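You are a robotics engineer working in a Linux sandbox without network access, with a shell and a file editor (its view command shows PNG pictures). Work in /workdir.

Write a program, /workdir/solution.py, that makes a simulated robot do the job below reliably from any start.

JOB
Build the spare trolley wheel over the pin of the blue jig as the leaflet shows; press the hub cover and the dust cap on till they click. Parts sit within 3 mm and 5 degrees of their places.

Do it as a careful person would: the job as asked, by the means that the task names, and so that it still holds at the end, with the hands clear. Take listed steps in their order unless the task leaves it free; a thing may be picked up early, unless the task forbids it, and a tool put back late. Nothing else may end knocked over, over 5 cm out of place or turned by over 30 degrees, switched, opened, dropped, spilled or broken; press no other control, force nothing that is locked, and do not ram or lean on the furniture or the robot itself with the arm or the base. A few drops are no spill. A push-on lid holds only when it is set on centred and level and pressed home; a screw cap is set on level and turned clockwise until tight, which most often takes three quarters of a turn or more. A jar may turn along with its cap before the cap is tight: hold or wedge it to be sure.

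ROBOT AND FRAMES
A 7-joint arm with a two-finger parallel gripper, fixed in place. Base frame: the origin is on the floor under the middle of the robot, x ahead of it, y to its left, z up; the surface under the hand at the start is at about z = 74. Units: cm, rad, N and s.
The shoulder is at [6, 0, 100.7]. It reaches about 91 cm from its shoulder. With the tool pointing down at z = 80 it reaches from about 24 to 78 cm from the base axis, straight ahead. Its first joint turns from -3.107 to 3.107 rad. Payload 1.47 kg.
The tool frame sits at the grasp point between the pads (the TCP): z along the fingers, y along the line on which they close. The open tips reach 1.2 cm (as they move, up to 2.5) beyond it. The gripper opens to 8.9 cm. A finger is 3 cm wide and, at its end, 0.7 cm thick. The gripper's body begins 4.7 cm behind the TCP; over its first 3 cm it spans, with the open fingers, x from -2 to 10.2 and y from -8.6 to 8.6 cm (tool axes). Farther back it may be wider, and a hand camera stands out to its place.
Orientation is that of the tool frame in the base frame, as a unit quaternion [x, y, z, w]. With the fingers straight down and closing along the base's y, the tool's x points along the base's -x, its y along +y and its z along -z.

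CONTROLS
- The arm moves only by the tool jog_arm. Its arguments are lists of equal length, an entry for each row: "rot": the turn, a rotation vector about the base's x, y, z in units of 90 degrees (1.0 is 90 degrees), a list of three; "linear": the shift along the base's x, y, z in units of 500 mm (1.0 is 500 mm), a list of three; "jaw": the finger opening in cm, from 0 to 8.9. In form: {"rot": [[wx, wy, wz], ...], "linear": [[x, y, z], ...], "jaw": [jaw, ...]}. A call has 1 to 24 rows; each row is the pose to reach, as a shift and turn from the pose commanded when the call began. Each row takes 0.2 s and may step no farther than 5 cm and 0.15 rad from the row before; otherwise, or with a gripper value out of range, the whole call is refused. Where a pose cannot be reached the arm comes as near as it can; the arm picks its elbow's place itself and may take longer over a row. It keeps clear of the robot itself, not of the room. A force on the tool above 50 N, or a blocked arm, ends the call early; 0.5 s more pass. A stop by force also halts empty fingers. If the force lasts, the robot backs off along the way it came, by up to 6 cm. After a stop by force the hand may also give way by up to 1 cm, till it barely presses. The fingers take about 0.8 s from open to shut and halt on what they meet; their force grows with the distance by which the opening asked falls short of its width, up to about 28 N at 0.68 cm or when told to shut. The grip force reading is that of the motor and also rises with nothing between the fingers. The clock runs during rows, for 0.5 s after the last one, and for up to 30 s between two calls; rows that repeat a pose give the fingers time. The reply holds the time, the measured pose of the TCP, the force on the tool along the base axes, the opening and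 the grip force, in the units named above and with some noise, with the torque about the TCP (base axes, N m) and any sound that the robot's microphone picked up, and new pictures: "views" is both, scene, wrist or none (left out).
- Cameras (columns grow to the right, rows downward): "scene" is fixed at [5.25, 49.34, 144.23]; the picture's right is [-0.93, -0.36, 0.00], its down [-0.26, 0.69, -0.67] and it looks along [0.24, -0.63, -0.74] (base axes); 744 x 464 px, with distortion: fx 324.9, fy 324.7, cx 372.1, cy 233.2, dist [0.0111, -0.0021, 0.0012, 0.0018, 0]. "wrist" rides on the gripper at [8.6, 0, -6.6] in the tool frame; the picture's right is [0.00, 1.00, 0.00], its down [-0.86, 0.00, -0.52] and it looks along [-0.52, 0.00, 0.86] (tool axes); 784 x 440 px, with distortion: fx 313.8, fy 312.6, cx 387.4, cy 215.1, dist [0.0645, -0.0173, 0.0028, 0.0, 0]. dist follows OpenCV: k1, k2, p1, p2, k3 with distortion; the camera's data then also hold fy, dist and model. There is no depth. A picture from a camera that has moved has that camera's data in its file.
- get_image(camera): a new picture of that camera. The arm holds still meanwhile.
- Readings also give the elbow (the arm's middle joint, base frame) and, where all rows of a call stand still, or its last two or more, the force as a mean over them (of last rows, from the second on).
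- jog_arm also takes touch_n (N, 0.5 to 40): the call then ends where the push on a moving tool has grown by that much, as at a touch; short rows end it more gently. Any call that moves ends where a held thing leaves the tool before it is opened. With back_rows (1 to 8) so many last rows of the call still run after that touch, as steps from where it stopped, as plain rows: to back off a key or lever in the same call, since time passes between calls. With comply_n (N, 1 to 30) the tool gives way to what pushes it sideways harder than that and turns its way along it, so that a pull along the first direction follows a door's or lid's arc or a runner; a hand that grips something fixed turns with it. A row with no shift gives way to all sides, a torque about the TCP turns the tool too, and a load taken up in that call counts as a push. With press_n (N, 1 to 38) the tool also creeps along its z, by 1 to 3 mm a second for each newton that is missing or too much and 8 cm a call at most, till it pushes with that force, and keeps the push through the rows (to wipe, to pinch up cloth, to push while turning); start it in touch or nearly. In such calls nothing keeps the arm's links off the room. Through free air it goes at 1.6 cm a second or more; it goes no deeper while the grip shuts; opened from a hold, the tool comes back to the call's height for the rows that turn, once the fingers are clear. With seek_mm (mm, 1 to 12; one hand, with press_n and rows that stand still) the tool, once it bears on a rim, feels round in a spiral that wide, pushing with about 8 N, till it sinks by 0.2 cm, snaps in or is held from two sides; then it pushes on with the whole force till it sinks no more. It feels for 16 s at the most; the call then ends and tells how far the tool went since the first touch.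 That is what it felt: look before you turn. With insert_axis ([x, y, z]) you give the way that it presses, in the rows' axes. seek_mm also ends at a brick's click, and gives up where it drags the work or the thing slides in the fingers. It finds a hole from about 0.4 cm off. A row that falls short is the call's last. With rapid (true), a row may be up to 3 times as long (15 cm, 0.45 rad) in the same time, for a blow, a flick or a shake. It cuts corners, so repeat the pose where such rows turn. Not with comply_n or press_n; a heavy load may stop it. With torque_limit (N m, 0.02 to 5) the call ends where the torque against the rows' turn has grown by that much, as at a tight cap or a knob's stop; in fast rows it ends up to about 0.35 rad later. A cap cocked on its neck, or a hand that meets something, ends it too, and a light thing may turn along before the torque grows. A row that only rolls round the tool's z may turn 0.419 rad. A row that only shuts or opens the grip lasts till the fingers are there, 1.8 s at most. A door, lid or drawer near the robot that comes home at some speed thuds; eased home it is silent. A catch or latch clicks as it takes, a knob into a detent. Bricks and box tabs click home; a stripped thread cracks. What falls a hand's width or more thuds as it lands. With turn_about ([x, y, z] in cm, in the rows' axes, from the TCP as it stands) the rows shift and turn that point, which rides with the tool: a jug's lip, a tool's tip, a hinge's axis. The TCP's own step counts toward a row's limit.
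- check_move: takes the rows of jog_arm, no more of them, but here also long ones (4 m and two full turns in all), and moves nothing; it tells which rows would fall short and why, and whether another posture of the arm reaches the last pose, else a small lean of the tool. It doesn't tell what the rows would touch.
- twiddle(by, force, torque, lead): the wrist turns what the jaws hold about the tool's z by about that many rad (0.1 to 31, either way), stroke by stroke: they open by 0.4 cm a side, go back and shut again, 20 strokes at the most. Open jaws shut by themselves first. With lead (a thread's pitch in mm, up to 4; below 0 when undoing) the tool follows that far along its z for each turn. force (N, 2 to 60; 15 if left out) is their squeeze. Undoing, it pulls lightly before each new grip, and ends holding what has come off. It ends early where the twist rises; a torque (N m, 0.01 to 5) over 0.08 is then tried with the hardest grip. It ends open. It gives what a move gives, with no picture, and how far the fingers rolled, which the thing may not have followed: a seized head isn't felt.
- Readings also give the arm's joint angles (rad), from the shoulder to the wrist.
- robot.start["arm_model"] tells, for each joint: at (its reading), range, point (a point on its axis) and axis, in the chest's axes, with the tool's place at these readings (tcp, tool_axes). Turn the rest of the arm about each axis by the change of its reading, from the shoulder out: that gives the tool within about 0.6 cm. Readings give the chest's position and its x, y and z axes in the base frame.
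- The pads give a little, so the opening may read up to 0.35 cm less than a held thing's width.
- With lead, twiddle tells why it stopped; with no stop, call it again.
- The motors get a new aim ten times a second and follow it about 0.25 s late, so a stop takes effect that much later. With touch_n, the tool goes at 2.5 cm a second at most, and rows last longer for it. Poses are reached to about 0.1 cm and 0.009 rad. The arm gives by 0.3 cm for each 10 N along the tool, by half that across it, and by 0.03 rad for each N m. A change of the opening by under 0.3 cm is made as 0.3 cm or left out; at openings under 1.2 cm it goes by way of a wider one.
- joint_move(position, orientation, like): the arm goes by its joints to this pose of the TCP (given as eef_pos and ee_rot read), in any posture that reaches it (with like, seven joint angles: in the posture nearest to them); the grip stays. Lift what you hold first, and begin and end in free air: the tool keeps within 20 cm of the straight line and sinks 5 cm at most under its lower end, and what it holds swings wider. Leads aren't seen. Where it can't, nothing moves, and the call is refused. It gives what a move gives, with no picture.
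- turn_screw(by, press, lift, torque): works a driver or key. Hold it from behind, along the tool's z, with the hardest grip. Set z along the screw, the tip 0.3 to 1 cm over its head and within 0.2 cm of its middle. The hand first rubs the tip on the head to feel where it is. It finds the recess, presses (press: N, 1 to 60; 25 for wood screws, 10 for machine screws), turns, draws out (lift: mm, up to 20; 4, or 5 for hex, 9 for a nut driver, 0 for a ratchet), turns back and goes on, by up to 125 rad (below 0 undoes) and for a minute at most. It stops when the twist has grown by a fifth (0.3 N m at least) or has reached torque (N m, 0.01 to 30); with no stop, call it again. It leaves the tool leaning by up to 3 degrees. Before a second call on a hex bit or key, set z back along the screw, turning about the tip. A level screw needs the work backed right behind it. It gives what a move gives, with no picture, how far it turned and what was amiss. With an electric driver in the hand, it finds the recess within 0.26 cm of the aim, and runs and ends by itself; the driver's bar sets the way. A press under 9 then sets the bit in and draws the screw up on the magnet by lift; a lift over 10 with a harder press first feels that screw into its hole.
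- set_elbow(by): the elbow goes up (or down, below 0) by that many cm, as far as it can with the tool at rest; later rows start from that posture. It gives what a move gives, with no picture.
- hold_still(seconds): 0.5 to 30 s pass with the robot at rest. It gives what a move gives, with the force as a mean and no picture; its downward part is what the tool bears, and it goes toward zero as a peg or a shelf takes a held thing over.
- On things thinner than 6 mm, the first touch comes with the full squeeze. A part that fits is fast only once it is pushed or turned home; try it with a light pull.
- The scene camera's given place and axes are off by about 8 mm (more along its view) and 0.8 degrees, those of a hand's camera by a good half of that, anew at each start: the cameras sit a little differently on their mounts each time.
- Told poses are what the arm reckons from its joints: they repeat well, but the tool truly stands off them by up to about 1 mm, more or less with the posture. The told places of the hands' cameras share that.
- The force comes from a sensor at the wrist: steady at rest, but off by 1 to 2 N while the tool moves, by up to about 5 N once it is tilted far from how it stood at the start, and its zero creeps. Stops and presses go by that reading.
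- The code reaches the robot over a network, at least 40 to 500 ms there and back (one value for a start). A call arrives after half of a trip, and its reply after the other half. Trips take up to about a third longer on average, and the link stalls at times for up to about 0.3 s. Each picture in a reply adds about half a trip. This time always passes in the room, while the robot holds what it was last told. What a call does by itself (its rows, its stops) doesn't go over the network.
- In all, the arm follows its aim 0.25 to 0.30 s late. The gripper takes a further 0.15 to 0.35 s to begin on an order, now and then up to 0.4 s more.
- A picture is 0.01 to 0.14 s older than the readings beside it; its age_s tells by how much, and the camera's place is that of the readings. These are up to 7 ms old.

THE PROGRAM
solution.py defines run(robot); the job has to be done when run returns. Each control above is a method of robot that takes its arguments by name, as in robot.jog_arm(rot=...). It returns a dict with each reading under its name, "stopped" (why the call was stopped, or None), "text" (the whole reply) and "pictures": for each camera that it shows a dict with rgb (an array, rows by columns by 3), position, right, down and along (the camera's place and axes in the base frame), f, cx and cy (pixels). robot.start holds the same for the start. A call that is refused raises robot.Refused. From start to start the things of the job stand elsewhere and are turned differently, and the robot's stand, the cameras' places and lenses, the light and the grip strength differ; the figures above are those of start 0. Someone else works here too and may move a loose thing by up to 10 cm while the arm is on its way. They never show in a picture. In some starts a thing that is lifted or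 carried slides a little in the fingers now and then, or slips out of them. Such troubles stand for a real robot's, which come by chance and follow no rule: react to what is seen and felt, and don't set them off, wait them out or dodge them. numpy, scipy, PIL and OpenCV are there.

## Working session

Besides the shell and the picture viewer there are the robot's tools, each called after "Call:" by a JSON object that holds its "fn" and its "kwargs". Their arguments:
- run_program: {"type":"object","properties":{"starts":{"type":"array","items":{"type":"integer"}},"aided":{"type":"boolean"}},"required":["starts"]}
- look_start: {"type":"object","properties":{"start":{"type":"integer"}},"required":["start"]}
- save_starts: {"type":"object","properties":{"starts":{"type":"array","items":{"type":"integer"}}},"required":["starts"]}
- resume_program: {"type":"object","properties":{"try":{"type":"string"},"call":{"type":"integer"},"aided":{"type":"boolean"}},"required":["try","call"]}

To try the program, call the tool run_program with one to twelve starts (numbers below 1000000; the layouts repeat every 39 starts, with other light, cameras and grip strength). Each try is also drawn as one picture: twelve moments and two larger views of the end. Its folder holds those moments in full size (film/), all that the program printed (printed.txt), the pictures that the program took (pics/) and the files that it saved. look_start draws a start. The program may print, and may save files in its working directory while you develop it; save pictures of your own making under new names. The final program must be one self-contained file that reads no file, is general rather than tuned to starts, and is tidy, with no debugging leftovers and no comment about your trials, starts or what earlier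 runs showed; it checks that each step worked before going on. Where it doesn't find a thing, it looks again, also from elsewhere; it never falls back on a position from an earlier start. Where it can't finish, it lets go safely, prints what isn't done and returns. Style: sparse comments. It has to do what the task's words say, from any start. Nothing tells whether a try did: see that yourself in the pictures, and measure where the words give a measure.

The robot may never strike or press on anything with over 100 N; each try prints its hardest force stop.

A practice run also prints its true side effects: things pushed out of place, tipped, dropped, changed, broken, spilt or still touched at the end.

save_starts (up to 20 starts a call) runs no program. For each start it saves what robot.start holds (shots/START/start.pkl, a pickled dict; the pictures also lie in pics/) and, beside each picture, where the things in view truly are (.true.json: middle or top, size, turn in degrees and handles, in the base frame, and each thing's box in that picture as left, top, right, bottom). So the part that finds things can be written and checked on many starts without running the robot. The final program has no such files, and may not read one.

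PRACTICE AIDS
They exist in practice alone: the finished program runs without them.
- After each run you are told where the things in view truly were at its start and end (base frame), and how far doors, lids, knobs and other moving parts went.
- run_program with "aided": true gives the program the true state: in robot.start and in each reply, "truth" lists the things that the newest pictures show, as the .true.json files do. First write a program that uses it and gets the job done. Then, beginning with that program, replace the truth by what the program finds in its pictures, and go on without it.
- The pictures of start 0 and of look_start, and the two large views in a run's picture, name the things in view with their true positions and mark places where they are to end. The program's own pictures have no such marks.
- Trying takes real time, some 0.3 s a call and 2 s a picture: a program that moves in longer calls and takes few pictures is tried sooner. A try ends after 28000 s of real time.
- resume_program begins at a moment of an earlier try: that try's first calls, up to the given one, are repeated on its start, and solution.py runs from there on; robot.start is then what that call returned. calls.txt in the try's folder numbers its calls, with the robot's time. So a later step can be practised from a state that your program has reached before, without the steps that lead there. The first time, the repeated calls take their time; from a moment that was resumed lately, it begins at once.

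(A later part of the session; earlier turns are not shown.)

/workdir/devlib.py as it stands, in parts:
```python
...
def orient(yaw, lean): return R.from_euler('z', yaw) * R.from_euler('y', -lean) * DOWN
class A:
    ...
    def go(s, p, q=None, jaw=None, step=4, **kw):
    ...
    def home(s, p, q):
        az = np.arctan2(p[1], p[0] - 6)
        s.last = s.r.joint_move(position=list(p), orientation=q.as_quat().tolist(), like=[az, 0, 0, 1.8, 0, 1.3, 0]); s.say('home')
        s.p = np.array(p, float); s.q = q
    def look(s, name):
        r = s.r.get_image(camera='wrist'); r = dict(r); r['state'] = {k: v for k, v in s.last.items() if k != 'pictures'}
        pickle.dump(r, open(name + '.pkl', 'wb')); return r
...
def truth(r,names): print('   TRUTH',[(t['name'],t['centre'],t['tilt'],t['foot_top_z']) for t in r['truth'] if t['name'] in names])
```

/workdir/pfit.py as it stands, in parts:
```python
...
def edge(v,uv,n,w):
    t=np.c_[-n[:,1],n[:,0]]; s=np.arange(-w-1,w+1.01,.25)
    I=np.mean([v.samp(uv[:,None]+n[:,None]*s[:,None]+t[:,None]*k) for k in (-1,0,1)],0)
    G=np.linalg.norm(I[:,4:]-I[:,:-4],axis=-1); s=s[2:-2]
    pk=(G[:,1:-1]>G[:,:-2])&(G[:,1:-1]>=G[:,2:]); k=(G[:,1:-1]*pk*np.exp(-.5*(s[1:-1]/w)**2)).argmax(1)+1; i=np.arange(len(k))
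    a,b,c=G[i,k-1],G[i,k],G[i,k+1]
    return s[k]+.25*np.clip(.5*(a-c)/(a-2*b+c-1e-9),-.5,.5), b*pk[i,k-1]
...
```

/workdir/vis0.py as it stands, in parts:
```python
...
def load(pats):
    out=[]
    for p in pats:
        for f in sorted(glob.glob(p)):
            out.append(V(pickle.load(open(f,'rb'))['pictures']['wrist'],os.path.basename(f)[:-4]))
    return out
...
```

```bash
cd /workdir; mkdir -p src; cat > src/a_vision.py <<'EOF'
"""Builds the spare trolley wheel over the pin of the blue jig. Units: cm, rad, N."""
import cv2
import numpy as np
from scipy.spatial.transform import Rotation

UP = np.array([0.0, 0.0, 1.0])

# Half sections (radius, height) of the round things; a trailing 0 marks a corner that shows no clear edge.
SECTION = {
    'jig': [(0, 0, 0), (3.59, 0), (3.59, 1.12), (3.5, 1.2, 0), (0.4, 1.2), (0.4, 6.25, 0), (0.175, 7.0), (0, 7.0, 0)],
    'sleeve': [(0.43, 0, 0), (0.6, 0), (0.6, 5.03), (0.56, 5.08, 0), (0.43, 5.06)],
    'bearing': [(0.63, 0.08, 0), (1.6, 0.05), (1.6, 0.92, 0), (1.53, 1), (1.3, 0.99), (0.9, 0.99), (0.71, 1), (0.63, 0.9, 0)],
    'spacer': [(0.64, 0, 0), (0.9, 0.02), (0.9, 2.52), (0.85, 2.57, 0), (0.64, 2.53)],
    'dish': [(1.64, 0, 0), (2.2, 0, 0), (2.2, 0.42, 0), (4.95, 0.42), (4.95, 0.7), (4.5, 0.7), (4.5, 1.82), (4.31, 2),
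             (4.09, 2), (4.09, 0.71), (2, 0.7), (2, 2.86), (1.85, 3.01), (0.97, 3.01), (0.97, 1.1), (1.64, 1, 0)],
    'tyre': [(4.68, 0, 0), (5.6, 0, 0), (6.06, 0.31), (6.26, 1.23), (6.05, 2.15), (5.6, 2.46), (4.7, 2.46),
             (4.555, 2.3), (4.555, 0.12)],
    'cover': [(4.1, 0, 0), (4.45, 0, 0), (4.45, 1.2, 0), (4.93, 1.2), (4.94, 1.47), (4.85, 1.58, 0), (2.2, 1.58),
              (2.2, 2.51), (2.09, 2.6), (1.76, 2.6), (1.64, 2.49), (1.64, 1.58), (0.97, 1.57), (0.97, 1.2), (4.1, 1.2, 0)],
    'cap': [(2.25, 0, 0), (2.53, 0.03), (2.535, 1.19), (2.43, 1.31, 0), (0.66, 1.32), (0.66, 1.1), (2.25, 1.1, 0)],
}
CELL = 0.02


def unit(v):
    return v / (np.linalg.norm(v, axis=-1, keepdims=True) + 1e-12)


def turn(vector):
    return Rotation.from_rotvec(vector).as_matrix()


def cross_axes(axis):
    a = unit(np.cross([0, 1, 0] if abs(axis[1]) < 0.8 else [1, 0, 0], axis))
    return a, np.cross(axis, a)


def angle_between(a, b):
    return float(np.arccos(np.clip(np.dot(a, b), -1, 1)))


def tip_reach(opening):
    """How far the finger tips stand beyond the TCP; they move on an arc."""
    return np.sqrt(5.5 ** 2 - (opening / 2 - 0.9) ** 2) - 3.0


def solid_mask(section):
    mask = np.zeros((450, 350), np.uint8)
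    corners = np.array([(p[0], p[1] + 0.5) for p in section]) / CELL
    cv2.fillPoly(mask, [np.round(corners * 16).astype(np.int32)], 1, shift=4)
    return cv2.erode(mask, np.ones((3, 3))) > 0


SOLID = {kind: solid_mask(section) for kind, section in SECTION.items()}
RADIUS = {kind: max(p[0] for p in section) for kind, section in SECTION.items()}
HEIGHT = {kind: max(p[1] for p in section) for kind, section in SECTION.items()}


class Body:
    """A round thing: the middle of its underside and its axis, with how well a picture bore it out."""

    def __init__(self, kind, base, axis=UP, match=0.0):
        self.kind, self.base, self.axis, self.match = kind, np.array(base, float), unit(np.array(axis, float)), match

    @property
    def middle(self):
        return self.base + self.axis * HEIGHT[self.kind] / 2

    @property
    def tilt(self):
        return angle_between(self.axis, UP)

    def moved(self, rotation, shift):
        return Body(self.kind, rotation @ self.base + shift, rotation @ self.axis, self.match)

    def hides(self, points, eye):
        way = unit(eye - points)
        reach = np.hypot(RADIUS[self.kind], HEIGHT[self.kind] / 2)
        nearest = ((self.middle - points) * way).sum(1)
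        close = np.linalg.norm(points + way * nearest[:, None] - self.middle, axis=1) < reach
        steps = np.maximum(nearest[close] - reach, 0.04)[:, None] + np.arange(0, 2 * reach, 0.07)
        q = (points[close] - self.base)[:, None] + way[close, None] * steps[..., None]
        z = q @ self.axis
        r = np.sqrt(np.maximum((q * q).sum(-1) - z * z, 0))
        rows = np.clip(np.round((z + 0.5) / CELL), 0, 449).astype(int)
        columns = np.minimum(np.round(r / CELL), 349).astype(int)
        hidden = np.zeros(len(points), bool)
        hidden[close] = SOLID[self.kind][rows, columns].any(1)
        return hidden

    def outline(self, eye):
        """Points and tangents of the rims and of the side outlines as seen from eye."""
        a, b = cross_axes(self.axis)
        section = SECTION[self.kind]
        points, tangents = [], []
        for corner in section:
            if len(corner) == 2:
                t = np.linspace(0, 2 * np.pi, int(16 + 14 * corner[0]), endpoint=False)[:, None]
                points.append(self.base + self.axis * corner[1] + corner[0] * (np.cos(t) * a + np.sin(t) * b))
                tangents.append(np.cos(t) * b - np.sin(t) * a)
        sideways = eye - self.base - self.axis * ((eye - self.base) @ self.axis)
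        for low, high in zip(section, section[1:]):
            if high[1] - low[1] > 0.8 and abs(high[0] - low[0]) < 0.02 and np.linalg.norm(sideways) > 1.5 * low[0] + 1:
                c = low[0] / np.linalg.norm(sideways)
                z = np.arange(low[1] + 0.2, high[1] - 0.1, 0.2)[:, None]
                for side in (-1, 1):
                    out = c * unit(sideways) + side * np.sqrt(1 - c * c) * np.cross(self.axis, unit(sideways))
                    points.append(self.base + self.axis * z + low[0] * out)
                    tangents.append(np.tile(self.axis, (len(z), 1)))
        return np.vstack(points), np.vstack(tangents)


class View:
    """A picture of the hand camera, with the camera's corrected pose and the tool's pose."""

    def __init__(self, picture, mount, correction, opening):
        self.lens = {key: picture[key] for key in ('f', 'fy', 'cx', 'cy', 'dist')}
        u, _, vt = np.linalg.svd(np.array([picture['right'], picture['down'], picture['along']]).T)
        self.told_axes, self.told_eye = u @ vt, np.array(picture['position'], float)
        self.tool_axes = self.told_axes @ mount[0].T
        self.tool = self.told_eye - self.tool_axes @ mount[1]
        self.opening = opening
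        self.rgb = cv2.GaussianBlur(picture['rgb'].astype(np.float32), (0, 0), 0.6)
        self.tone = np.sqrt(self.rgb + 4) * 16
        self.correct(correction)

    def correct(self, correction):
        self.eye = self.told_eye + self.told_axes @ correction[:3]
        self.axes = self.told_axes @ turn(correction[3:6])

    def project(self, points):
        q = (points - self.eye) @ self.axes
        depth = np.maximum(q[..., 2], 1e-3)
        x, y = q[..., 0] / depth, q[..., 1] / depth
        r2 = np.minimum(x * x + y * y, 3)
        k1, k2, p1, p2, k3 = self.lens['dist']
        gain = 1 + r2 * (k1 + r2 * (k2 + r2 * k3))
        u = x * gain + 2 * p1 * x * y + p2 * (r2 + 2 * x * x)
        v = y * gain + 2 * p2 * x * y + p1 * (r2 + 2 * y * y)
        return np.stack([self.lens['f'] * u + self.lens['cx'], self.lens['fy'] * v + self.lens['cy']], -1)

    @staticmethod
    def sample(image, pixels):
        flat = np.clip(pixels.reshape(-1, 2), -9, 9999).astype(np.float32)
        grid = np.resize(flat, (-(-len(flat) // 1000), 1000, 2))
        values = cv2.remap(image, grid, None, cv2.INTER_LINEAR, borderMode=cv2.BORDER_REPLICATE)
        return values.reshape((-1,) + image.shape[2:])[:len(flat)].reshape(pixels.shape[:-1] + image.shape[2:])

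    def shows(self, points, margin=0.06):
        """Which points lie in the picture and not behind a finger."""
        pixels = self.project(points)
        seen = (pixels > 4).all(-1) & (pixels < np.array(self.rgb.shape[1::-1]) - 5).all(-1)
        eye = (self.eye - self.tool) @ self.tool_axes
        ray = (points - self.eye) @ self.tool_axes + 1e-9
        half, tip = self.opening / 2, tip_reach(self.opening)
        for side in (-1, 1):
            for depth, thick, start in ((1.55, 0.7, 0), (1.55, 1.25, 1.9), (1.7, 2.9, 4.3), (1.7, 4.5, 5.6)):
                low = np.array([-depth, min(side * half, side * (half + thick)), -9]) - margin
                high = np.array([depth, max(side * half, side * (half + thick)), tip - start]) + margin
                a, b = (low - eye) / ray, (high - eye) / ray
                enter, leave = np.minimum(a, b).max(-1), np.maximum(a, b).min(-1)
                seen &= ~((enter < leave) & (enter < 1) & (leave > 0))
        return seen

    def outline(self, body, others=()):
        points, tangents = body.outline(self.eye)
        keep = self.shows(points)
        for solid in (body, *others):
            keep[keep] = ~solid.hides(points[keep], self.eye)
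        points, tangents = points[keep], tangents[keep]
        along = unit(self.project(points + 0.01 * tangents) - self.project(points))
        return points, np.stack([along[:, 1], -along[:, 0]], -1)

    def edges(self, pixels, normals, span):
        """Offset along each normal to the likeliest edge within span pixels, and its contrast."""
        steps = np.arange(-np.ceil(span) - 1, np.ceil(span) + 1.01, 0.25)
        line = pixels[:, None] + normals[:, None] * steps[:, None]
        along = np.stack([-normals[:, 1], normals[:, 0]], -1)[:, None]
        tone = sum(self.sample(self.tone, line + k * along) for k in (-1.2, 0, 1.2)) / 3
        slope, steps = np.linalg.norm(tone[:, 4:] - tone[:, :-4], axis=-1), steps[3:-3]
        inner = slope[:, 1:-1]
        peaks = inner * (inner > slope[:, :-2]) * (inner >= slope[:, 2:])
        k = (peaks * np.exp(-0.5 * (steps / span) ** 2)).argmax(1)
        n = np.arange(len(k))
        before, top, after = slope[n, k], slope[n, k + 1], slope[n, k + 2]
        return steps[k] + 0.25 * np.clip(0.5 * (before - after) / (before - 2 * top + after - 1e-9), -0.5, 0.5), peaks[n, k]

    def slopes(self, blur):
        tone = cv2.GaussianBlur(self.tone, (0, 0), blur)
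        return np.dstack([cv2.Sobel(tone, -1, 1, 0), cv2.Sobel(tone, -1, 0, 1)]) * blur / 8


def edge_weight(contrast):
    return np.clip((contrast - 2) / 10, 0, 1)


def refine(views, guess, spread, lean=1e-4, others=(), spans=(3, 2, 1.3, 1, 1)):
    """Fits a body's outline to the edges. spread (matrix or per axis) and lean say how far it may be from guess."""
    spread = np.diag(spread) if np.ndim(spread) == 1 else spread
    spin = lean * np.array(cross_axes(guess.axis))
    body, state = guess, np.zeros(5)
    for span in spans:
        rows, misses, weights = [], [], []
        for view in views:
            points, normals = view.outline(body, others)
            if len(points) < 8:
                continue
            pixels = view.project(points)
            offset, contrast = view.edges(pixels, normals, span)
            moves = list(spread) + [np.cross(w, points - body.middle) for w in spin]
            rows.append(np.stack([((view.project(points + 1e-3 * m) - pixels) * normals).sum(1) * 1e3 for m in moves], 1))
            misses.append(offset)
            weights.append(edge_weight(contrast))
        if not rows:
            return Body(guess.kind, guess.base, guess.axis)
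        rows, misses, weights = np.vstack(rows), np.concatenate(misses), np.concatenate(weights)
        step = np.zeros(5)
        for scale in (0.6, 0.4, 0.3, 0.3):
            w = 2 * weights / (1 + ((misses - rows @ step) / (scale * span)) ** 2) ** 2
            step = np.linalg.solve(rows.T @ (rows * w[:, None]) + np.eye(5), rows.T @ (w * misses) - state)
        state = state + step
        axis = turn(state[3:] @ spin) @ guess.axis
        match = float(np.mean(weights * np.exp(-0.5 * ((misses - rows @ step) / 0.45) ** 2)))
        body = Body(guess.kind, guess.middle + state[:3] @ spread - axis * HEIGHT[guess.kind] / 2, axis, match)
    return body


def search(view, guess, shifts, others=(), count=3):
    """The few shifts of guess that lay its outline best on the picture's edges."""
    points, normals = view.outline(guess, others)
    if len(points) < 8:
        return [guess]
    thin = slice(None, None, max(1, len(points) // 110))
    points, normals = points[thin], normals[thin]
    pixels = view.project(points[None] + shifts[:, None])
    slopes = view.slopes(1.0)
    du, dv = view.sample(slopes[..., :3].copy(), pixels), view.sample(slopes[..., 3:].copy(), pixels)
    across = np.linalg.norm(du * normals[:, :1] + dv * normals[:, 1:], axis=-1)
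    along = np.linalg.norm(dv * normals[:, :1] - du * normals[:, 1:], axis=-1)
    score = np.sqrt(np.clip(across - along, 0, 15)).mean(1)
    found = []
    for _ in range(count):
        best = shifts[score.argmax()]
        found.append(Body(guess.kind, guess.base + best, guess.axis))
        score[np.linalg.norm(shifts - best, axis=1) < 0.25] = -1
    return found


def shift_grid(first, second, step):
    counts = [2 * int(np.linalg.norm(v) / step) + 1 for v in (first, second)]
    i, j = np.meshgrid(*[np.linspace(-1, 1, n) * (n > 1) for n in counts])
    return i.reshape(-1, 1) * first + j.reshape(-1, 1) * second


def best_of(bodies):
    return max(bodies, key=lambda body: body.match)


def locate(view, guess, within, others=(), rise=0.02, lean=1e-4):
    """Finds a body that is at about the height of guess and within that many cm of it."""
    step = max(np.linalg.norm(guess.base - view.eye) / view.lens['f'] * 1.3, within / 25)
    starts = search(view, guess, shift_grid(np.array([within, 0, 0]), np.array([0, within, 0]), step), others)
    return best_of(refine([view], start, (0.3, 0.3, rise), lean, others, (2, 1.3, 1, 1)) for start in starts)
EOF
cat > t.py <<'EOF'
import sys,pickle,glob,os,json,time
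exec(open('/workdir/src/a_vision.py').read())
np.set_printoptions(precision=3,suppress=True,linewidth=200)
a=np.radians(31.15)
MOUNT=(np.array([[0,1,0],[-np.cos(a),0,-np.sin(a)],[-np.sin(a),0,np.cos(a)]]).T,np.array([8.62,.04,-6.635]))
CAL0=np.load('/workdir/cal0.npy')
def L(f,cal=CAL0):
    d=pickle.load(open(f,'rb')); return View(d['pictures']['wrist'],MOUNT,cal,d['state']['width'])
def draw(v,bodies,size=480,others=(),fingers=False,pad=.6):
    P=[v.project(v.outline(b,[o for o in list(bodies)+list(others) if o is not b])[0]) for b in bodies]; uv=np.vstack(P)
    m=(uv.min(0)+uv.max(0))/2; k=size/2/(np.ptp(uv,axis=0).max()*pad); A=np.array([[k,0,size/2-k*m[0]],[0,k,size/2-k*m[1]]])
    im=cv2.warpAffine((255*(v.rgb[:,:,::-1]/255.)**.6).astype(np.uint8),A,(size,size),flags=cv2.INTER_CUBIC)
    for p,c in zip(P,[(0,255,0),(0,0,255),(255,255,0),(255,0,255)]*3):
        for q in p@A[:,:2].T+A[:,2]: cv2.circle(im,(int(q[0]*4),int(q[1]*4)),4,c,-1,cv2.LINE_AA,2)
    return im
def sheet(tiles,n,name='/workdir/tmp/b.png'):
    tiles=list(tiles); tiles+=[tiles[0]*0]*(-len(tiles)%n)
    cv2.imwrite(name,np.vstack([np.hstack(tiles[i:i+n]) for i in range(0,len(tiles),n)]))
def show(b): return f'{b.kind} {b.base} ax {np.degrees(b.axis[:2])} m {b.match:.2f}'
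EOF
cat > e1.py <<'EOF'
from t import *
J=np.array([60.56,21.03,74]); T=[]
for n,z in (('1d',81.5),('1e',80.1),('1f',80.1)):
    v=L(f'runs/006_start0/{n}.pkl'); t0=time.time()
    b=locate(v,Body('bearing',[J[0],J[1],z]),.5,rise=.3,lean=.05)
    s=Body('sleeve',J+[0,0,1.2]); j=locate(v,Body('jig',J),.5,[b,s],rise=.1); s=refine([v],s,(.1,.1,.01),.02,[b])
    print(n,v.tool,show(b),show(j),show(s),time.time()-t0,sep='\n   '); T.append(draw(v,[b,j,s]))
for f,z in (('runs/006_start0/2f.pkl',80.1),('runs/006_start0/3f.pkl',79.2),('runs/007_start0/b.pkl',79.5)):
    v=L(f); b=locate(v,Body('bearing',[J[0],J[1],z]),.5,rise=.3,lean=.15); print(show(b)); T.append(draw(v,[b],pad=1))
sheet(T,3)
EOF
python3 e1.py
```

```text
1d
   [60.525 21.091 84.09 ]
   bearing [60.52  21.093 81.372] ax [ 0.391 -0.041] m 0.85
   jig [60.575 21.038 73.932] ax [-0. -0.] m 0.70
   sleeve [60.598 21.063 75.2  ] ax [-0.252 -0.19 ] m 0.87
   0.09988284111022949
1e
   [60.541 21.067 82.747]
   bearing [60.544 21.07  80.04 ] ax [0.313 0.   ] m 0.81
   jig [60.582 21.008 73.961] ax [-0.  0.] m 0.60
   sleeve [60.553 21.022 75.2  ] ax [-0.324 -0.03 ] m 0.70
   0.08871912956237793
1f
   [60.607 21.078 88.028]
   bearing [60.538 21.061 79.975] ax [0.156 0.301] m 0.86
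   jig [60.594 21.025 73.979] ax [-0.  0.] m 0.67
   sleeve [60.55  21.038 75.2  ] ax [ 0.404 -0.03 ] m 0.71
   0.08504033088684082
bearing [60.523 21.063 79.908] ax [-1.005 -0.838] m 0.51
bearing [60.564 21.041 79.147] ax [0.496 1.253] m 0.54
bearing [60.458 20.987 79.47 ] ax [9.135 2.536] m 0.78
```

View /workdir/tmp/b.png

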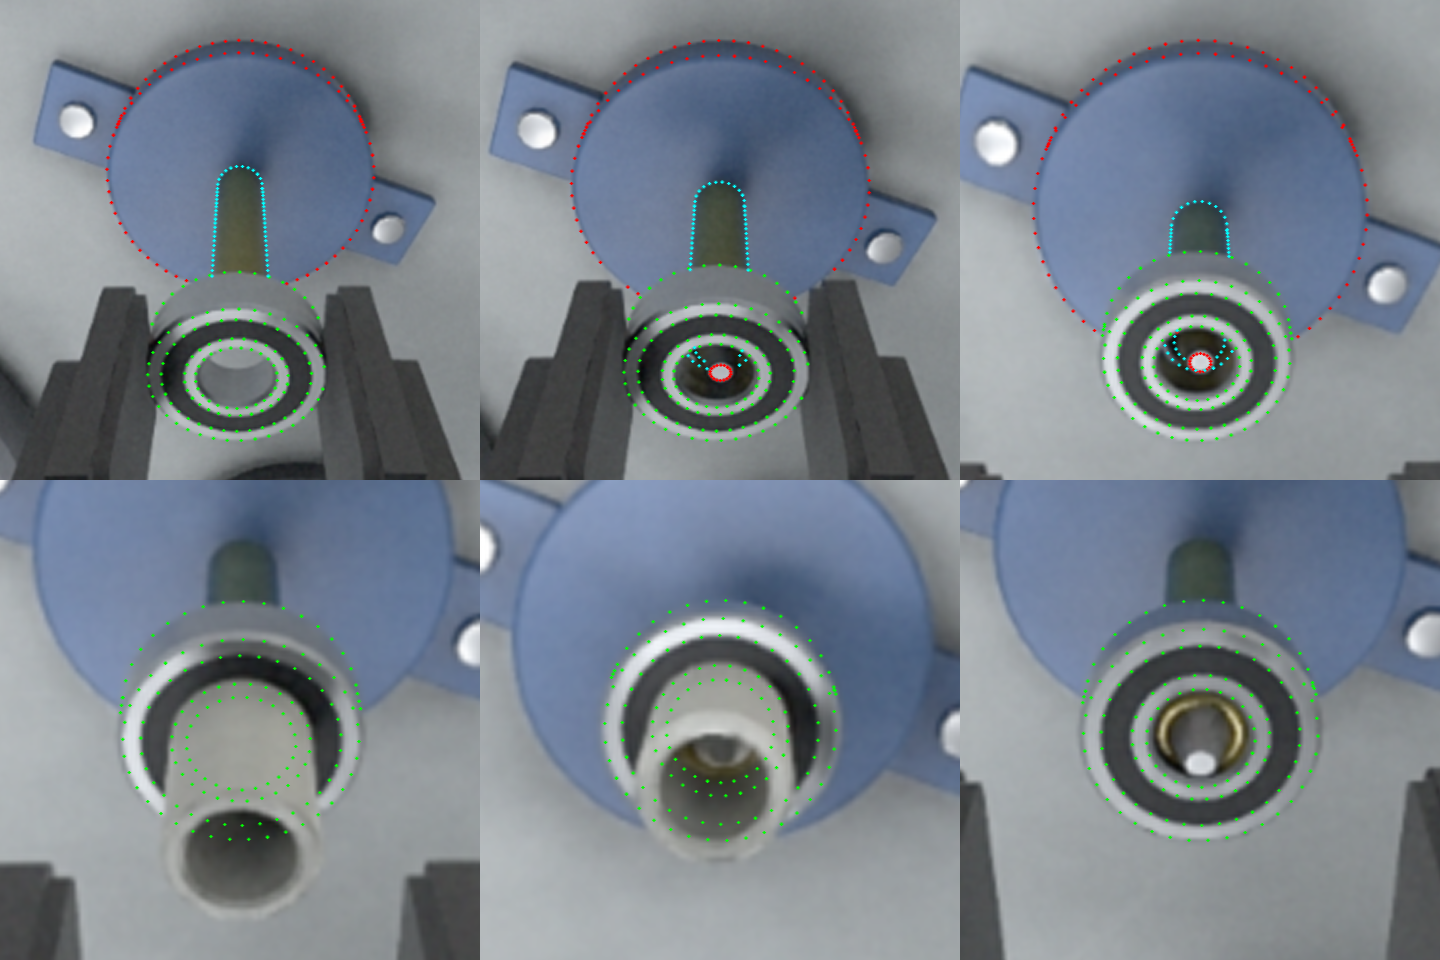

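```bash
cd /workdir; cat >> devlib.py <<'EOF'
def brief(s, tag=''):
    L=s.last; x=[l for l in L['text'].split('\n') if not l.startswith(('chest','elbow','joints allow','joint angles','ee_rot','time','eef','wrist','width','grip','mean'))]
    print(tag,L['eef_pos'],'F',L['wrist_force'],'T',L['wrist_torque'],'w',L['width'],*x)
A.say=brief
EOF
cat > solution.py <<'EOF'
import sys; sys.path.insert(0,'/workdir')
from devlib import *
def run(robot):
    a = A(robot); a.jaw=0; az=np.arctan2(21.03,54.56)
    a.p=np.array([60.59,21.0,a.p[2]]); a.q=orient(az,0)
    a.go([60.59,21.0,82.6])
    for k in range(1,25):
        F=np.array(a.last['wrist_force'])
        a.go(a.p+[F[0]*.015,F[1]*.015,-np.clip((6-F[2])*.04,0,.3)],orient(az+.05*k,0))
        if a.last['wrist_force'][2]>30 or a.last['stopped'] or a.p[2]<77.6: break
    truth(a.look('a'),['ball bearing','axle sleeve'])
    print([(t['name'],t['yaw']) for t in a.look('b')['truth']][:3])
    for k in range(25):
        F=np.array(a.last['wrist_force'])
        a.go(a.p+[F[0]*.015,F[1]*.015,-np.clip((22-F[2])*.03,0,.2)])
        if a.last['wrist_force'][2]>30 or a.last['stopped'] or a.p[2]<77.2: break
    truth(a.look('c'),['ball bearing','axle sleeve'])
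EOF
```

```text
(no output)
```

Call:
{"fn": "resume_program", "kwargs": {"try": "runs/006_start0", "call": 35, "aided": true}}

```text
start 0: the program ran to its end; ended at 95 s after 53 calls; force stops 0; side effects: wheel bearing0 is still touched; picture: runs/008_start0/film.png
truly, at the start (base frame, cm): axle sleeve middle [76.4, 20.3, 77.7], turned -87.0 degrees; ball bearing middle [58.7, 31.6, 74.5], turned -143.0 degrees; spacer tube middle [42.4, 3.2, 75.3], turned 119.0 degrees; hub dish middle [74.7, 33.7, 75.5], turned -94.0 degrees; wheel tyre middle [45.8, 29.7, 75.2], turned 98.0 degrees; ball bearing middle [64.7, 29.1, 74.5], turned -161.0 degrees; hub cover middle [45.6, 12.8, 75.3], turned -167.0 degrees; dust cap middle [67.5, 10.7, 74.6], turned 67.0 degrees; ink carton middle [36.0, -10.6, 74.9], turned -86.0 degrees; cable carton middle [49.5, -10.8, 74.8], turned -93.0 degrees; flat brown box left side middle [42.8, -18.8, 74.1], turned to 0.0 degrees (shut 90.0, open 0.0); flat brown box left front ear middle [33.6, -18.8, 74.1], turned to -0.0 degrees (shut 90.0, open 0.0); flat brown box left back ear middle [52.0, -18.8, 74.1], turned to 0.0 degrees (shut 90.0, open 0.0); flat brown box middle [42.8, -31.0, 74.1], turned -90.0 degrees; flat brown box left lid wing middle [61.0, -19.9, 74.1], turned to 0.0 degrees (shut 90.0, open 0.0); flat brown box front wall middle [33.7, -31.0, 74.1], turned to -0.0 degrees (shut 90.0, open 0.0)
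truly, at the end (base frame, cm): axle sleeve middle [60.5, 21.1, 77.7], turned -12.0 degrees; ball bearing middle [60.5, 21.1, 80.2], turned -76.0 degrees; spacer tube middle [42.4, 3.2, 75.3], turned 119.0 degrees; hub dish middle [74.7, 33.7, 75.5], turned -94.0 degrees; wheel tyre middle [45.8, 29.7, 75.2], turned 98.0 degrees; ball bearing middle [64.7, 29.1, 74.5], turned -161.0 degrees; hub cover middle [45.6, 12.8, 75.3], turned -167.0 degrees; dust cap middle [67.5, 10.7, 74.6], turned 67.0 degrees; peg block middle [76.4, 20.3, 75.3], turned -87.0 degrees; wheel leaflet middle [91.4, 21.0, 87.3], turned -90.0 degrees; retaining ring middle [60.2, 53.0, 74.6], turned 90.0 degrees; thumb nut middle [67.2, 53.2, 74.8], turned 90.0 degrees; retaining ring middle [53.0, 53.3, 74.6], turned 90.0 degrees; cable carton middle [49.5, -10.8, 74.8], turned -93.0 degrees; thumb nut middle [74.0, 52.8, 74.8], turned 90.0 degrees; retaining ring middle [59.8, 60.3, 74.6], turned 90.0 degrees
truly, parts that move: flat brown box left side turns from 90 (shut) to 0 (open) degrees: 0 at the start, 0 to 0 on the way, 0 at the end; flat brown box left front ear turns from 90 (shut) to 0 (open) degrees: -0 at the start, -0 to -0 on the way, -0 at the end; flat brown box left back ear turns from 90 (shut) to 0 (open) degrees: 0 at the start, 0 to 0 on the way, 0 at the end; flat brown box left lid wing turns from 90 (shut) to 0 (open) degrees: 0 at the start, 0 to 0 on the way, 0 at the end; flat brown box front wall turns from 90 (shut) to 0 (open) degrees: -0 at the start, -0 to -0 on the way, -0 at the end
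5, -0.5, 6.3] T [-0.01, 0.05, -0.02] w 3.16
 [60.54, 21.03, 82.51] F [-0.6, 0.1, 6.3] T [-0.03, 0.04, -0.03] w 3.16
 [60.51, 21.04, 82.51] F [0.9, 0.5, 5.9] T [-0.01, -0.04, 0.0] w 3.16
 [60.53, 21.04, 82.51] F [-0.4, -0.6, 6.1] T [0.02, -0.04, -0.01] w 3.16
   TRUTH [('axle sleeve', [60.5, 21.1, 77.7], 0, [75.2, 80.3]), ('ball bearing', [60.5, 21.1, 80.4], 3, [79.8, 81.0]), ('ball bearing', [64.7, 29.1, 74.5], 0, [74.0, 75.0])]
[('axle sleeve', -19.0), ('ball bearing', -84.0), ('spacer tube', 119.0)]
 [60.53, 21.04, 82.51] F [-0.4, -0.5, 8.7] T [-0.02, 0.0, 0.0] w 3.16
 [60.53, 21.04, 82.51] F [-2.2, -1.3, 12.0] T [-0.02, 0.03, -0.03] w 3.16
 [60.53, 21.04, 82.5] F [-4.0, -1.9, 15.1] T [-0.04, 0.04, -0.01] w 3.16
 [60.55, 21.02, 82.44] F [-2.2, -1.3, 16.3] T [-0.01, 0.01, 0.0] w 3.16
 [60.58, 21.06, 82.28] F [-2.6, -1.3, 16.6] T [-0.04, 0.05, -0.02] w 3.16
 [60.58, 21.04, 82.2] F [-1.6, -0.7, 17.1] T [-0.04, 0.01, -0.05] w 3.16
 [60.57, 21.04, 82.14] F [-1.6, -0.7, 17.3] T [-0.06, 0.04, -0.06] w 3.16
 [60.57, 21.04, 81.74] F [0.6, -0.1, 13.7] T [-0.01, 0.07, -0.03] w 3.08
 [60.57, 21.04, 81.74] F [-1.1, -0.8, 16.5] T [-0.02, 0.06, -0.01] w 3.08
 [60.56, 21.04, 81.73] F [-1.1, 0.5, 19.0] T [-0.06, 0.05, -0.03] w 3.08
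 [60.56, 21.04, 81.73] F [-1.5, -1.0, 20.6] T [-0.01, 0.07, 0.02] w 3.08
 [60.56, 21.04, 81.72] F [-1.6, -1.0, 20.5] T [-0.03, 0.05, 0.01] w 3.08
 [60.57, 21.04, 81.69] F [-2.5, -0.2, 21.6] T [-0.02, 0.08, -0.01] w 3.08
 [60.56, 21.05, 81.69] F [0.6, -0.2, 19.6] T [-0.01, 0.05, 0.01] w 3.08
 [60.56, 21.05, 81.69] F [-0.4, -0.4, 21.2] T [-0.04, 0.05, -0.01] w 3.08
 [60.56, 21.05, 81.68] F [-0.4, -0.4, 21.2] T [-0.03, 0.03, -0.03] w 3.08
 [60.56, 21.05, 81.67] F [-0.7, 0.5, 21.2] T [-0.02, 0.04, -0.04] w 3.08
 [60.56, 21.05, 81.67] F [-0.7, 0.4, 21.2] T [0.0, 0.05, -0.01] w 3.08
 [60.57, 21.04, 81.55] F [-0.8, -0.7, 21.5] T [-0.01, 0.04, -0.01] w 3.08
 [60.57, 21.04, 81.55] F [-0.6, -0.7, 21.4] T [0.0, 0.05, 0.01] w 3.08
 [60.57, 21.04, 81.55] F [-0.6, -0.7, 21.4] T [-0.01, 0.02, -0.02] w 3.08
 [60.57, 21.04, 81.55] F [-0.7, -0.8, 21.2] T [0.0, 0.04, 0.02] w 3.08
 [60.57, 21.04, 81.54] F [-0.6, -0.6, 21.2] T [-0.01, 0.04, 0.0] w 3.08
 [60.57, 21.04, 81.52] F [0.0, 1.0, 21.1] T [-0.03, -0.03, -0.01] w 3.08
 [60.57, 21.04, 81.52] F [0.1, 0.8, 21.0] T [0.01, 0.0, -0.01] w 3.08
   TRUTH [('axle sleeve', [60.5, 21.1, 77.7], 0, [75.2, 80.3]), ('ball bearing', [60.5, 21.1, 80.2], 3, [79.6, 80.8]), ('ball bearing', [64.7, 29.1, 74.5], 0, [74.0, 75.0])]
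```

```bash
cd /workdir; head -32 runs/008_start0/printed.txt
```

```text
 [60.58, 21.08, 82.62] F [-0.4, -0.1, -0.4] T [-0.04, -0.01, 0.01] w 3.16
 [60.59, 21.06, 82.62] F [-1.4, -1.4, 3.1] T [-0.01, 0.02, -0.01] w 3.16
 [60.6, 21.05, 82.61] F [-2.2, -0.6, 5.6] T [-0.05, 0.04, -0.03] w 3.16
 [60.6, 21.04, 82.6] F [-1.6, -0.6, 5.5] T [-0.01, 0.07, -0.03] w 3.16
 [60.6, 21.06, 82.59] F [-1.5, -1.1, 5.1] T [0.01, 0.02, -0.02] w 3.16
 [60.6, 21.06, 82.58] F [-1.2, -0.6, 5.6] T [-0.02, 0.05, -0.02] w 3.16
 [60.58, 21.05, 82.57] F [-0.4, -0.2, 5.0] T [0.04, -0.03, -0.02] w 3.16
 [60.57, 21.0, 82.56] F [0.4, 0.1, 4.2] T [-0.02, -0.05, -0.02] w 3.16
 [60.58, 21.0, 82.54] F [-0.3, -0.5, 6.1] T [0.01, -0.01, -0.02] w 3.16
 [60.56, 21.0, 82.53] F [-0.9, 0.0, 6.3] T [-0.05, 0.02, -0.02] w 3.16
 [60.56, 21.01, 82.53] F [-0.8, -0.3, 7.0] T [-0.01, 0.03, -0.03] w 3.16
 [60.56, 21.01, 82.53] F [-1.1, -0.6, 6.2] T [0.0, -0.05, -0.02] w 3.16
 [60.57, 21.0, 82.52] F [-0.9, -0.6, 6.6] T [0.0, -0.03, -0.01] w 3.16
 [60.56, 21.0, 82.52] F [-0.6, -0.3, 6.4] T [-0.05, 0.04, -0.01] w 3.16
 [60.55, 21.01, 82.52] F [-0.7, -0.2, 6.3] T [-0.03, 0.01, -0.02] w 3.16
 [60.56, 21.0, 82.52] F [-0.9, -0.3, 6.6] T [-0.01, 0.0, -0.01] w 3.16
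 [60.56, 20.99, 82.52] F [-0.8, -0.5, 6.5] T [-0.02, 0.0, -0.03] w 3.16
 [60.56, 21.0, 82.52] F [-0.8, -0.4, 6.2] T [-0.02, 0.01, -0.02] w 3.16
 [60.54, 21.01, 82.52] F [-0.9, -0.1, 6.4] T [-0.01, -0.01, -0.02] w 3.16
 [60.52, 21.05, 82.52] F [0.4, 0.7, 5.6] T [-0.02, -0.04, -0.01] w 3.16
 [60.54, 21.05, 82.51] F [-0.3, -0.9, 6.5] T [0.02, -0.03, -0.01] w 3.16
 [60.54, 21.05, 82.51] F [-0.5, -0.5, 6.3] T [-0.01, 0.05, -0.02] w 3.16
 [60.54, 21.03, 82.51] F [-0.6, 0.1, 6.3] T [-0.03, 0.04, -0.03] w 3.16
 [60.51, 21.04, 82.51] F [0.9, 0.5, 5.9] T [-0.01, -0.04, 0.0] w 3.16
 [60.53, 21.04, 82.51] F [-0.4, -0.6, 6.1] T [0.02, -0.04, -0.01] w 3.16
   TRUTH [('axle sleeve', [60.5, 21.1, 77.7], 0, [75.2, 80.3]), ('ball bearing', [60.5, 21.1, 80.4], 3, [79.8, 81.0]), ('ball bearing', [64.7, 29.1, 74.5], 0, [74.0, 75.0])]
[('axle sleeve', -19.0), ('ball bearing', -84.0), ('spacer tube', 119.0)]
 [60.53, 21.04, 82.51] F [-0.4, -0.5, 8.7] T [-0.02, 0.0, 0.0] w 3.16
 [60.53, 21.04, 82.51] F [-2.2, -1.3, 12.0] T [-0.02, 0.03, -0.03] w 3.16
 [60.53, 21.04, 82.5] F [-4.0, -1.9, 15.1] T [-0.04, 0.04, -0.01] w 3.16
 [60.55, 21.02, 82.44] F [-2.2, -1.3, 16.3] T [-0.01, 0.01, 0.0] w 3.16
 [60.58, 21.06, 82.28] F [-2.6, -1.3, 16.6] T [-0.04, 0.05, -0.02] w 3.16
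```

```bash
cd /workdir; cat > solution.py <<'EOF'
import sys; sys.path.insert(0,'/workdir')
from devlib import *
def run(robot):
    a = A(robot); a.jaw=0; az=np.arctan2(21.03,54.56); a.say=lambda *x:0
    a.p=np.array([60.58,21.0,a.p[2]]); a.q=orient(az,0)
    for k in range(0,16):
        a.go([60.58,21.0,83.3],orient(az+np.radians(4)*k,0))
        T={t['name']:t for t in a.last['truth'][::-1]}
        s=''
        for z in (82.9,82.8,82.7,82.6,82.5,82.3,82.1,81.8,81.5):
            a.go([60.58,21.0,z]); s+=f" {a.last['eef_pos'][2]}/{a.last['wrist_force'][2]}"
            if a.last['wrist_force'][2]>2.5: break
        B=[t for t in a.last['truth'] if t['centre'][2]>76]
        print(k,[(t['yaw'],t['tilt']) for t in B],a.last['eef_pos'][:2],a.last['wrist_force'],s)
        a.go([60.58,21.0,83.3])
    a.look('a')
EOF
```

```text
(no output)
```

Call:
{"fn": "resume_program", "kwargs": {"try": "runs/006_start0", "call": 35, "aided": true}}

```text
start 0: the program ran to its end; ended at 170 s after 130 calls; force stops 0; side effects: wheel bearing0 is still touched; picture: runs/009_start0/film.png
truly, at the start (base frame, cm): axle sleeve middle [76.4, 20.3, 77.7], turned -87.0 degrees; ball bearing middle [58.7, 31.6, 74.5], turned -143.0 degrees; spacer tube middle [42.4, 3.2, 75.3], turned 119.0 degrees; hub dish middle [74.7, 33.7, 75.5], turned -94.0 degrees; wheel tyre middle [45.8, 29.7, 75.2], turned 98.0 degrees; ball bearing middle [64.7, 29.1, 74.5], turned -161.0 degrees; hub cover middle [45.6, 12.8, 75.3], turned -167.0 degrees; dust cap middle [67.5, 10.7, 74.6], turned 67.0 degrees; ink carton middle [36.0, -10.6, 74.9], turned -86.0 degrees; cable carton middle [49.5, -10.8, 74.8], turned -93.0 degrees; flat brown box left side middle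 [42.8, -18.8, 74.1], turned to 0.0 degrees (shut 90.0, open 0.0); flat brown box left front ear middle [33.6, -18.8, 74.1], turned to -0.0 degrees (shut 90.0, open 0.0); flat brown box left back ear middle [52.0, -18.8, 74.1], turned to 0.0 degrees (shut 90.0, open 0.0); flat brown box middle [42.8, -31.0, 74.1], turned -90.0 degrees; flat brown box left lid wing middle [61.0, -19.9, 74.1], turned to 0.0 degrees (shut 90.0, open 0.0); flat brown box front wall middle [33.7, -31.0, 74.1], turned to -0.0 degrees (shut 90.0, open 0.0)
truly, at the end (base frame, cm): axle sleeve middle [60.5, 21.1, 77.7], turned -104.0 degrees; ball bearing middle [60.5, 21.1, 81.2], turned -92.0 degrees; spacer tube middle [42.4, 3.2, 75.3], turned 119.0 degrees; hub dish middle [74.7, 33.7, 75.5], turned -94.0 degrees; wheel tyre middle [45.8, 29.7, 75.2], turned 98.0 degrees; ball bearing middle [64.7, 29.1, 74.5], turned -161.0 degrees; hub cover middle [45.6, 12.8, 75.3], turned -167.0 degrees; dust cap middle [67.5, 10.7, 74.6], turned 67.0 degrees; peg block middle [76.4, 20.3, 75.3], turned -87.0 degrees; wheel leaflet middle [91.4, 21.0, 87.3], turned -90.0 degrees; retaining ring middle [60.2, 53.0, 74.6], turned 90.0 degrees; thumb nut middle [67.2, 53.2, 74.8], turned 90.0 degrees; retaining ring middle [53.0, 53.3, 74.6], turned 90.0 degrees; cable carton middle [49.5, -10.8, 74.8], turned -93.0 degrees; thumb nut middle [74.0, 52.8, 74.8], turned 90.0 degrees; retaining ring middle [59.8, 60.3, 74.6], turned 90.0 degrees
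truly, parts that move: flat brown box left side turns from 90 (shut) to 0 (open) degrees: 0 at the start, 0 to 0 on the way, 0 at the end; flat brown box left front ear turns from 90 (shut) to 0 (open) degrees: -0 at the start, -0 to -0 on the way, -0 at the end; flat brown box left back ear turns from 90 (shut) to 0 (open) degrees: 0 at the start, 0 to 0 on the way, 0 at the end; flat brown box left lid wing turns from 90 (shut) to 0 (open) degrees: 0 at the start, 0 to 0 on the way, 0 at the end; flat brown box front wall turns from 90 (shut) to 0 (open) degrees: -0 at the start, -0 to -0 on the way, -0 at the end
0 [(-82.0, 0), (-153.0, 0), (-90.0, 0)] [60.58, 21.06] [-0.5, -0.4, 4.0]  82.9/-0.4 82.79/-0.5 82.77/1.1 82.77/1.8 82.77/4.0
1 [(-83.0, 0), (-149.0, 0), (-90.0, 0)] [60.57, 21.04] [-1.4, -0.6, 4.3]  82.94/-0.4 82.8/-0.5 82.76/1.2 82.76/2.5 82.76/4.3
2 [(-82.0, 0), (-145.0, 0), (-90.0, 0)] [60.56, 21.05] [-0.3, 0.3, 2.6]  82.91/-0.5 82.8/-0.3 82.8/1.9 82.8/2.6
3 [(-82.0, 0), (-141.0, 0), (-90.0, 0)] [60.55, 21.07] [-0.7, -0.6, 3.9]  82.87/-0.5 82.77/-0.2 82.77/0.0 82.77/2.1 82.77/3.9
4 [(-82.0, 0), (-137.0, 0), (-90.0, 0)] [60.54, 21.06] [-0.7, -0.2, 3.4]  82.94/-0.6 82.79/-0.6 82.75/1.0 82.75/3.4
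5 [(-81.0, 0), (-133.0, 0), (-90.0, 0)] [60.57, 21.08] [-0.9, -0.7, 4.1]  82.87/-0.3 82.87/-0.4 82.76/0.5 82.76/2.4 82.76/4.1
6 [(-84.0, 0), (-128.0, 0), (-90.0, 0)] [60.51, 21.06] [0.0, 0.0, -0.3]  82.91/-0.8 82.81/0.2 82.69/-0.5 82.56/-0.3 82.56/-0.3 82.33/-0.4 82.09/-0.6 81.79/-0.3 81.45/-0.3
7 [(-81.0, 0), (-125.0, 0), (-90.0, 0)] [60.54, 21.04] [0.2, -0.1, -0.4]  82.91/-0.3 82.8/-0.3 82.66/-0.4 82.66/-0.4 82.53/-0.6 82.3/-0.8 82.11/-0.5 81.76/-0.6 81.52/-0.4
8 [(-81.0, 0), (-120.0, 0), (-90.0, 0)] [60.54, 21.06] [-0.8, -0.3, 3.9]  82.91/-0.5 82.79/-0.6 82.8/1.5 82.8/2.4 82.8/3.9
9 [(-87.0, 0), (-116.0, 0), (-90.0, 0)] [60.55, 21.07] [-0.8, -0.6, 3.9]  82.87/-0.4 82.79/-0.5 82.76/1.0 82.76/2.2 82.76/3.9
10 [(-88.0, 0), (-112.0, 0), (-90.0, 0)] [60.55, 21.06] [-0.5, -0.3, 3.6]  82.92/-0.3 82.77/-0.5 82.76/-0.5 82.76/1.9 82.76/3.6
11 [(-87.0, 0), (-108.0, 0), (-90.0, 0)] [60.56, 21.06] [-0.6, -0.6, 3.6]  82.96/-0.4 82.82/-0.5 82.75/0.2 82.75/2.1 82.75/3.6
12 [(-87.0, 0), (-104.0, 0), (-90.0, 0)] [60.57, 21.04] [0.2, 0.0, -0.6]  82.93/-0.4 82.79/-0.6 82.65/-0.3 82.64/-0.3 82.53/-0.4 82.3/-0.5 82.1/-0.4 81.78/-0.5 81.5/-0.6
13 [(-86.0, 0), (-100.0, 0), (-90.0, 0)] [60.55, 21.04] [0.1, 0.0, -0.4]  82.91/-0.4 82.78/-0.3 82.67/-0.3 82.67/-0.4 82.55/-0.6 82.33/-0.4 82.11/-0.5 81.8/-0.4 81.52/-0.4
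14 [(-102.0, 0), (-96.0, 0), (-90.0, 0)] [60.56, 21.06] [0.0, 0.0, 2.8]  82.89/-0.5 82.77/-0.1 82.75/1.4 82.75/2.8
15 [(-104.0, 0), (-92.0, 1), (-90.0, 0)] [60.54, 21.06] [0.0, -0.1, -0.3]  82.86/-0.4 82.79/-0.2 82.64/-0.5 82.64/-0.6 82.54/-0.6 82.29/-0.4 82.06/-0.7 81.81/-0.4 81.48/-0.3
```

```bash
cd /workdir; head -32 runs/009_start0/printed.txt
```

```text
0 [(-82.0, 0), (-153.0, 0), (-90.0, 0)] [60.58, 21.06] [-0.5, -0.4, 4.0]  82.9/-0.4 82.79/-0.5 82.77/1.1 82.77/1.8 82.77/4.0
1 [(-83.0, 0), (-149.0, 0), (-90.0, 0)] [60.57, 21.04] [-1.4, -0.6, 4.3]  82.94/-0.4 82.8/-0.5 82.76/1.2 82.76/2.5 82.76/4.3
2 [(-82.0, 0), (-145.0, 0), (-90.0, 0)] [60.56, 21.05] [-0.3, 0.3, 2.6]  82.91/-0.5 82.8/-0.3 82.8/1.9 82.8/2.6
3 [(-82.0, 0), (-141.0, 0), (-90.0, 0)] [60.55, 21.07] [-0.7, -0.6, 3.9]  82.87/-0.5 82.77/-0.2 82.77/0.0 82.77/2.1 82.77/3.9
4 [(-82.0, 0), (-137.0, 0), (-90.0, 0)] [60.54, 21.06] [-0.7, -0.2, 3.4]  82.94/-0.6 82.79/-0.6 82.75/1.0 82.75/3.4
5 [(-81.0, 0), (-133.0, 0), (-90.0, 0)] [60.57, 21.08] [-0.9, -0.7, 4.1]  82.87/-0.3 82.87/-0.4 82.76/0.5 82.76/2.4 82.76/4.1
6 [(-84.0, 0), (-128.0, 0), (-90.0, 0)] [60.51, 21.06] [0.0, 0.0, -0.3]  82.91/-0.8 82.81/0.2 82.69/-0.5 82.56/-0.3 82.56/-0.3 82.33/-0.4 82.09/-0.6 81.79/-0.3 81.45/-0.3
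7 [(-81.0, 0), (-125.0, 0), (-90.0, 0)] [60.54, 21.04] [0.2, -0.1, -0.4]  82.91/-0.3 82.8/-0.3 82.66/-0.4 82.66/-0.4 82.53/-0.6 82.3/-0.8 82.11/-0.5 81.76/-0.6 81.52/-0.4
8 [(-81.0, 0), (-120.0, 0), (-90.0, 0)] [60.54, 21.06] [-0.8, -0.3, 3.9]  82.91/-0.5 82.79/-0.6 82.8/1.5 82.8/2.4 82.8/3.9
9 [(-87.0, 0), (-116.0, 0), (-90.0, 0)] [60.55, 21.07] [-0.8, -0.6, 3.9]  82.87/-0.4 82.79/-0.5 82.76/1.0 82.76/2.2 82.76/3.9
10 [(-88.0, 0), (-112.0, 0), (-90.0, 0)] [60.55, 21.06] [-0.5, -0.3, 3.6]  82.92/-0.3 82.77/-0.5 82.76/-0.5 82.76/1.9 82.76/3.6
11 [(-87.0, 0), (-108.0, 0), (-90.0, 0)] [60.56, 21.06] [-0.6, -0.6, 3.6]  82.96/-0.4 82.82/-0.5 82.75/0.2 82.75/2.1 82.75/3.6
12 [(-87.0, 0), (-104.0, 0), (-90.0, 0)] [60.57, 21.04] [0.2, 0.0, -0.6]  82.93/-0.4 82.79/-0.6 82.65/-0.3 82.64/-0.3 82.53/-0.4 82.3/-0.5 82.1/-0.4 81.78/-0.5 81.5/-0.6
13 [(-86.0, 0), (-100.0, 0), (-90.0, 0)] [60.55, 21.04] [0.1, 0.0, -0.4]  82.91/-0.4 82.78/-0.3 82.67/-0.3 82.67/-0.4 82.55/-0.6 82.33/-0.4 82.11/-0.5 81.8/-0.4 81.52/-0.4
14 [(-102.0, 0), (-96.0, 0), (-90.0, 0)] [60.56, 21.06] [0.0, 0.0, 2.8]  82.89/-0.5 82.77/-0.1 82.75/1.4 82.75/2.8
15 [(-104.0, 0), (-92.0, 1), (-90.0, 0)] [60.54, 21.06] [0.0, -0.1, -0.3]  82.86/-0.4 82.79/-0.2 82.64/-0.5 82.64/-0.6 82.54/-0.6 82.29/-0.4 82.06/-0.7 81.81/-0.4 81.48/-0.3
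```

```bash
cd /workdir; cat > solution.py <<'EOF'
import sys; sys.path.insert(0,'/workdir')
from devlib import *
def run(robot):
    a = A(robot); a.say=lambda *x:0
    for k,az in enumerate((-.75,-.25,.25,.7)):
        p=[6+57*np.cos(az),57*np.sin(az),105]
        if k==0: a.home(p,orient(az,.5))
        else: a.go(p,orient(az,.5))
        a.look(f's{k}')
    print(a.last['joint angles'])
EOF
```

```text
(no output)
```

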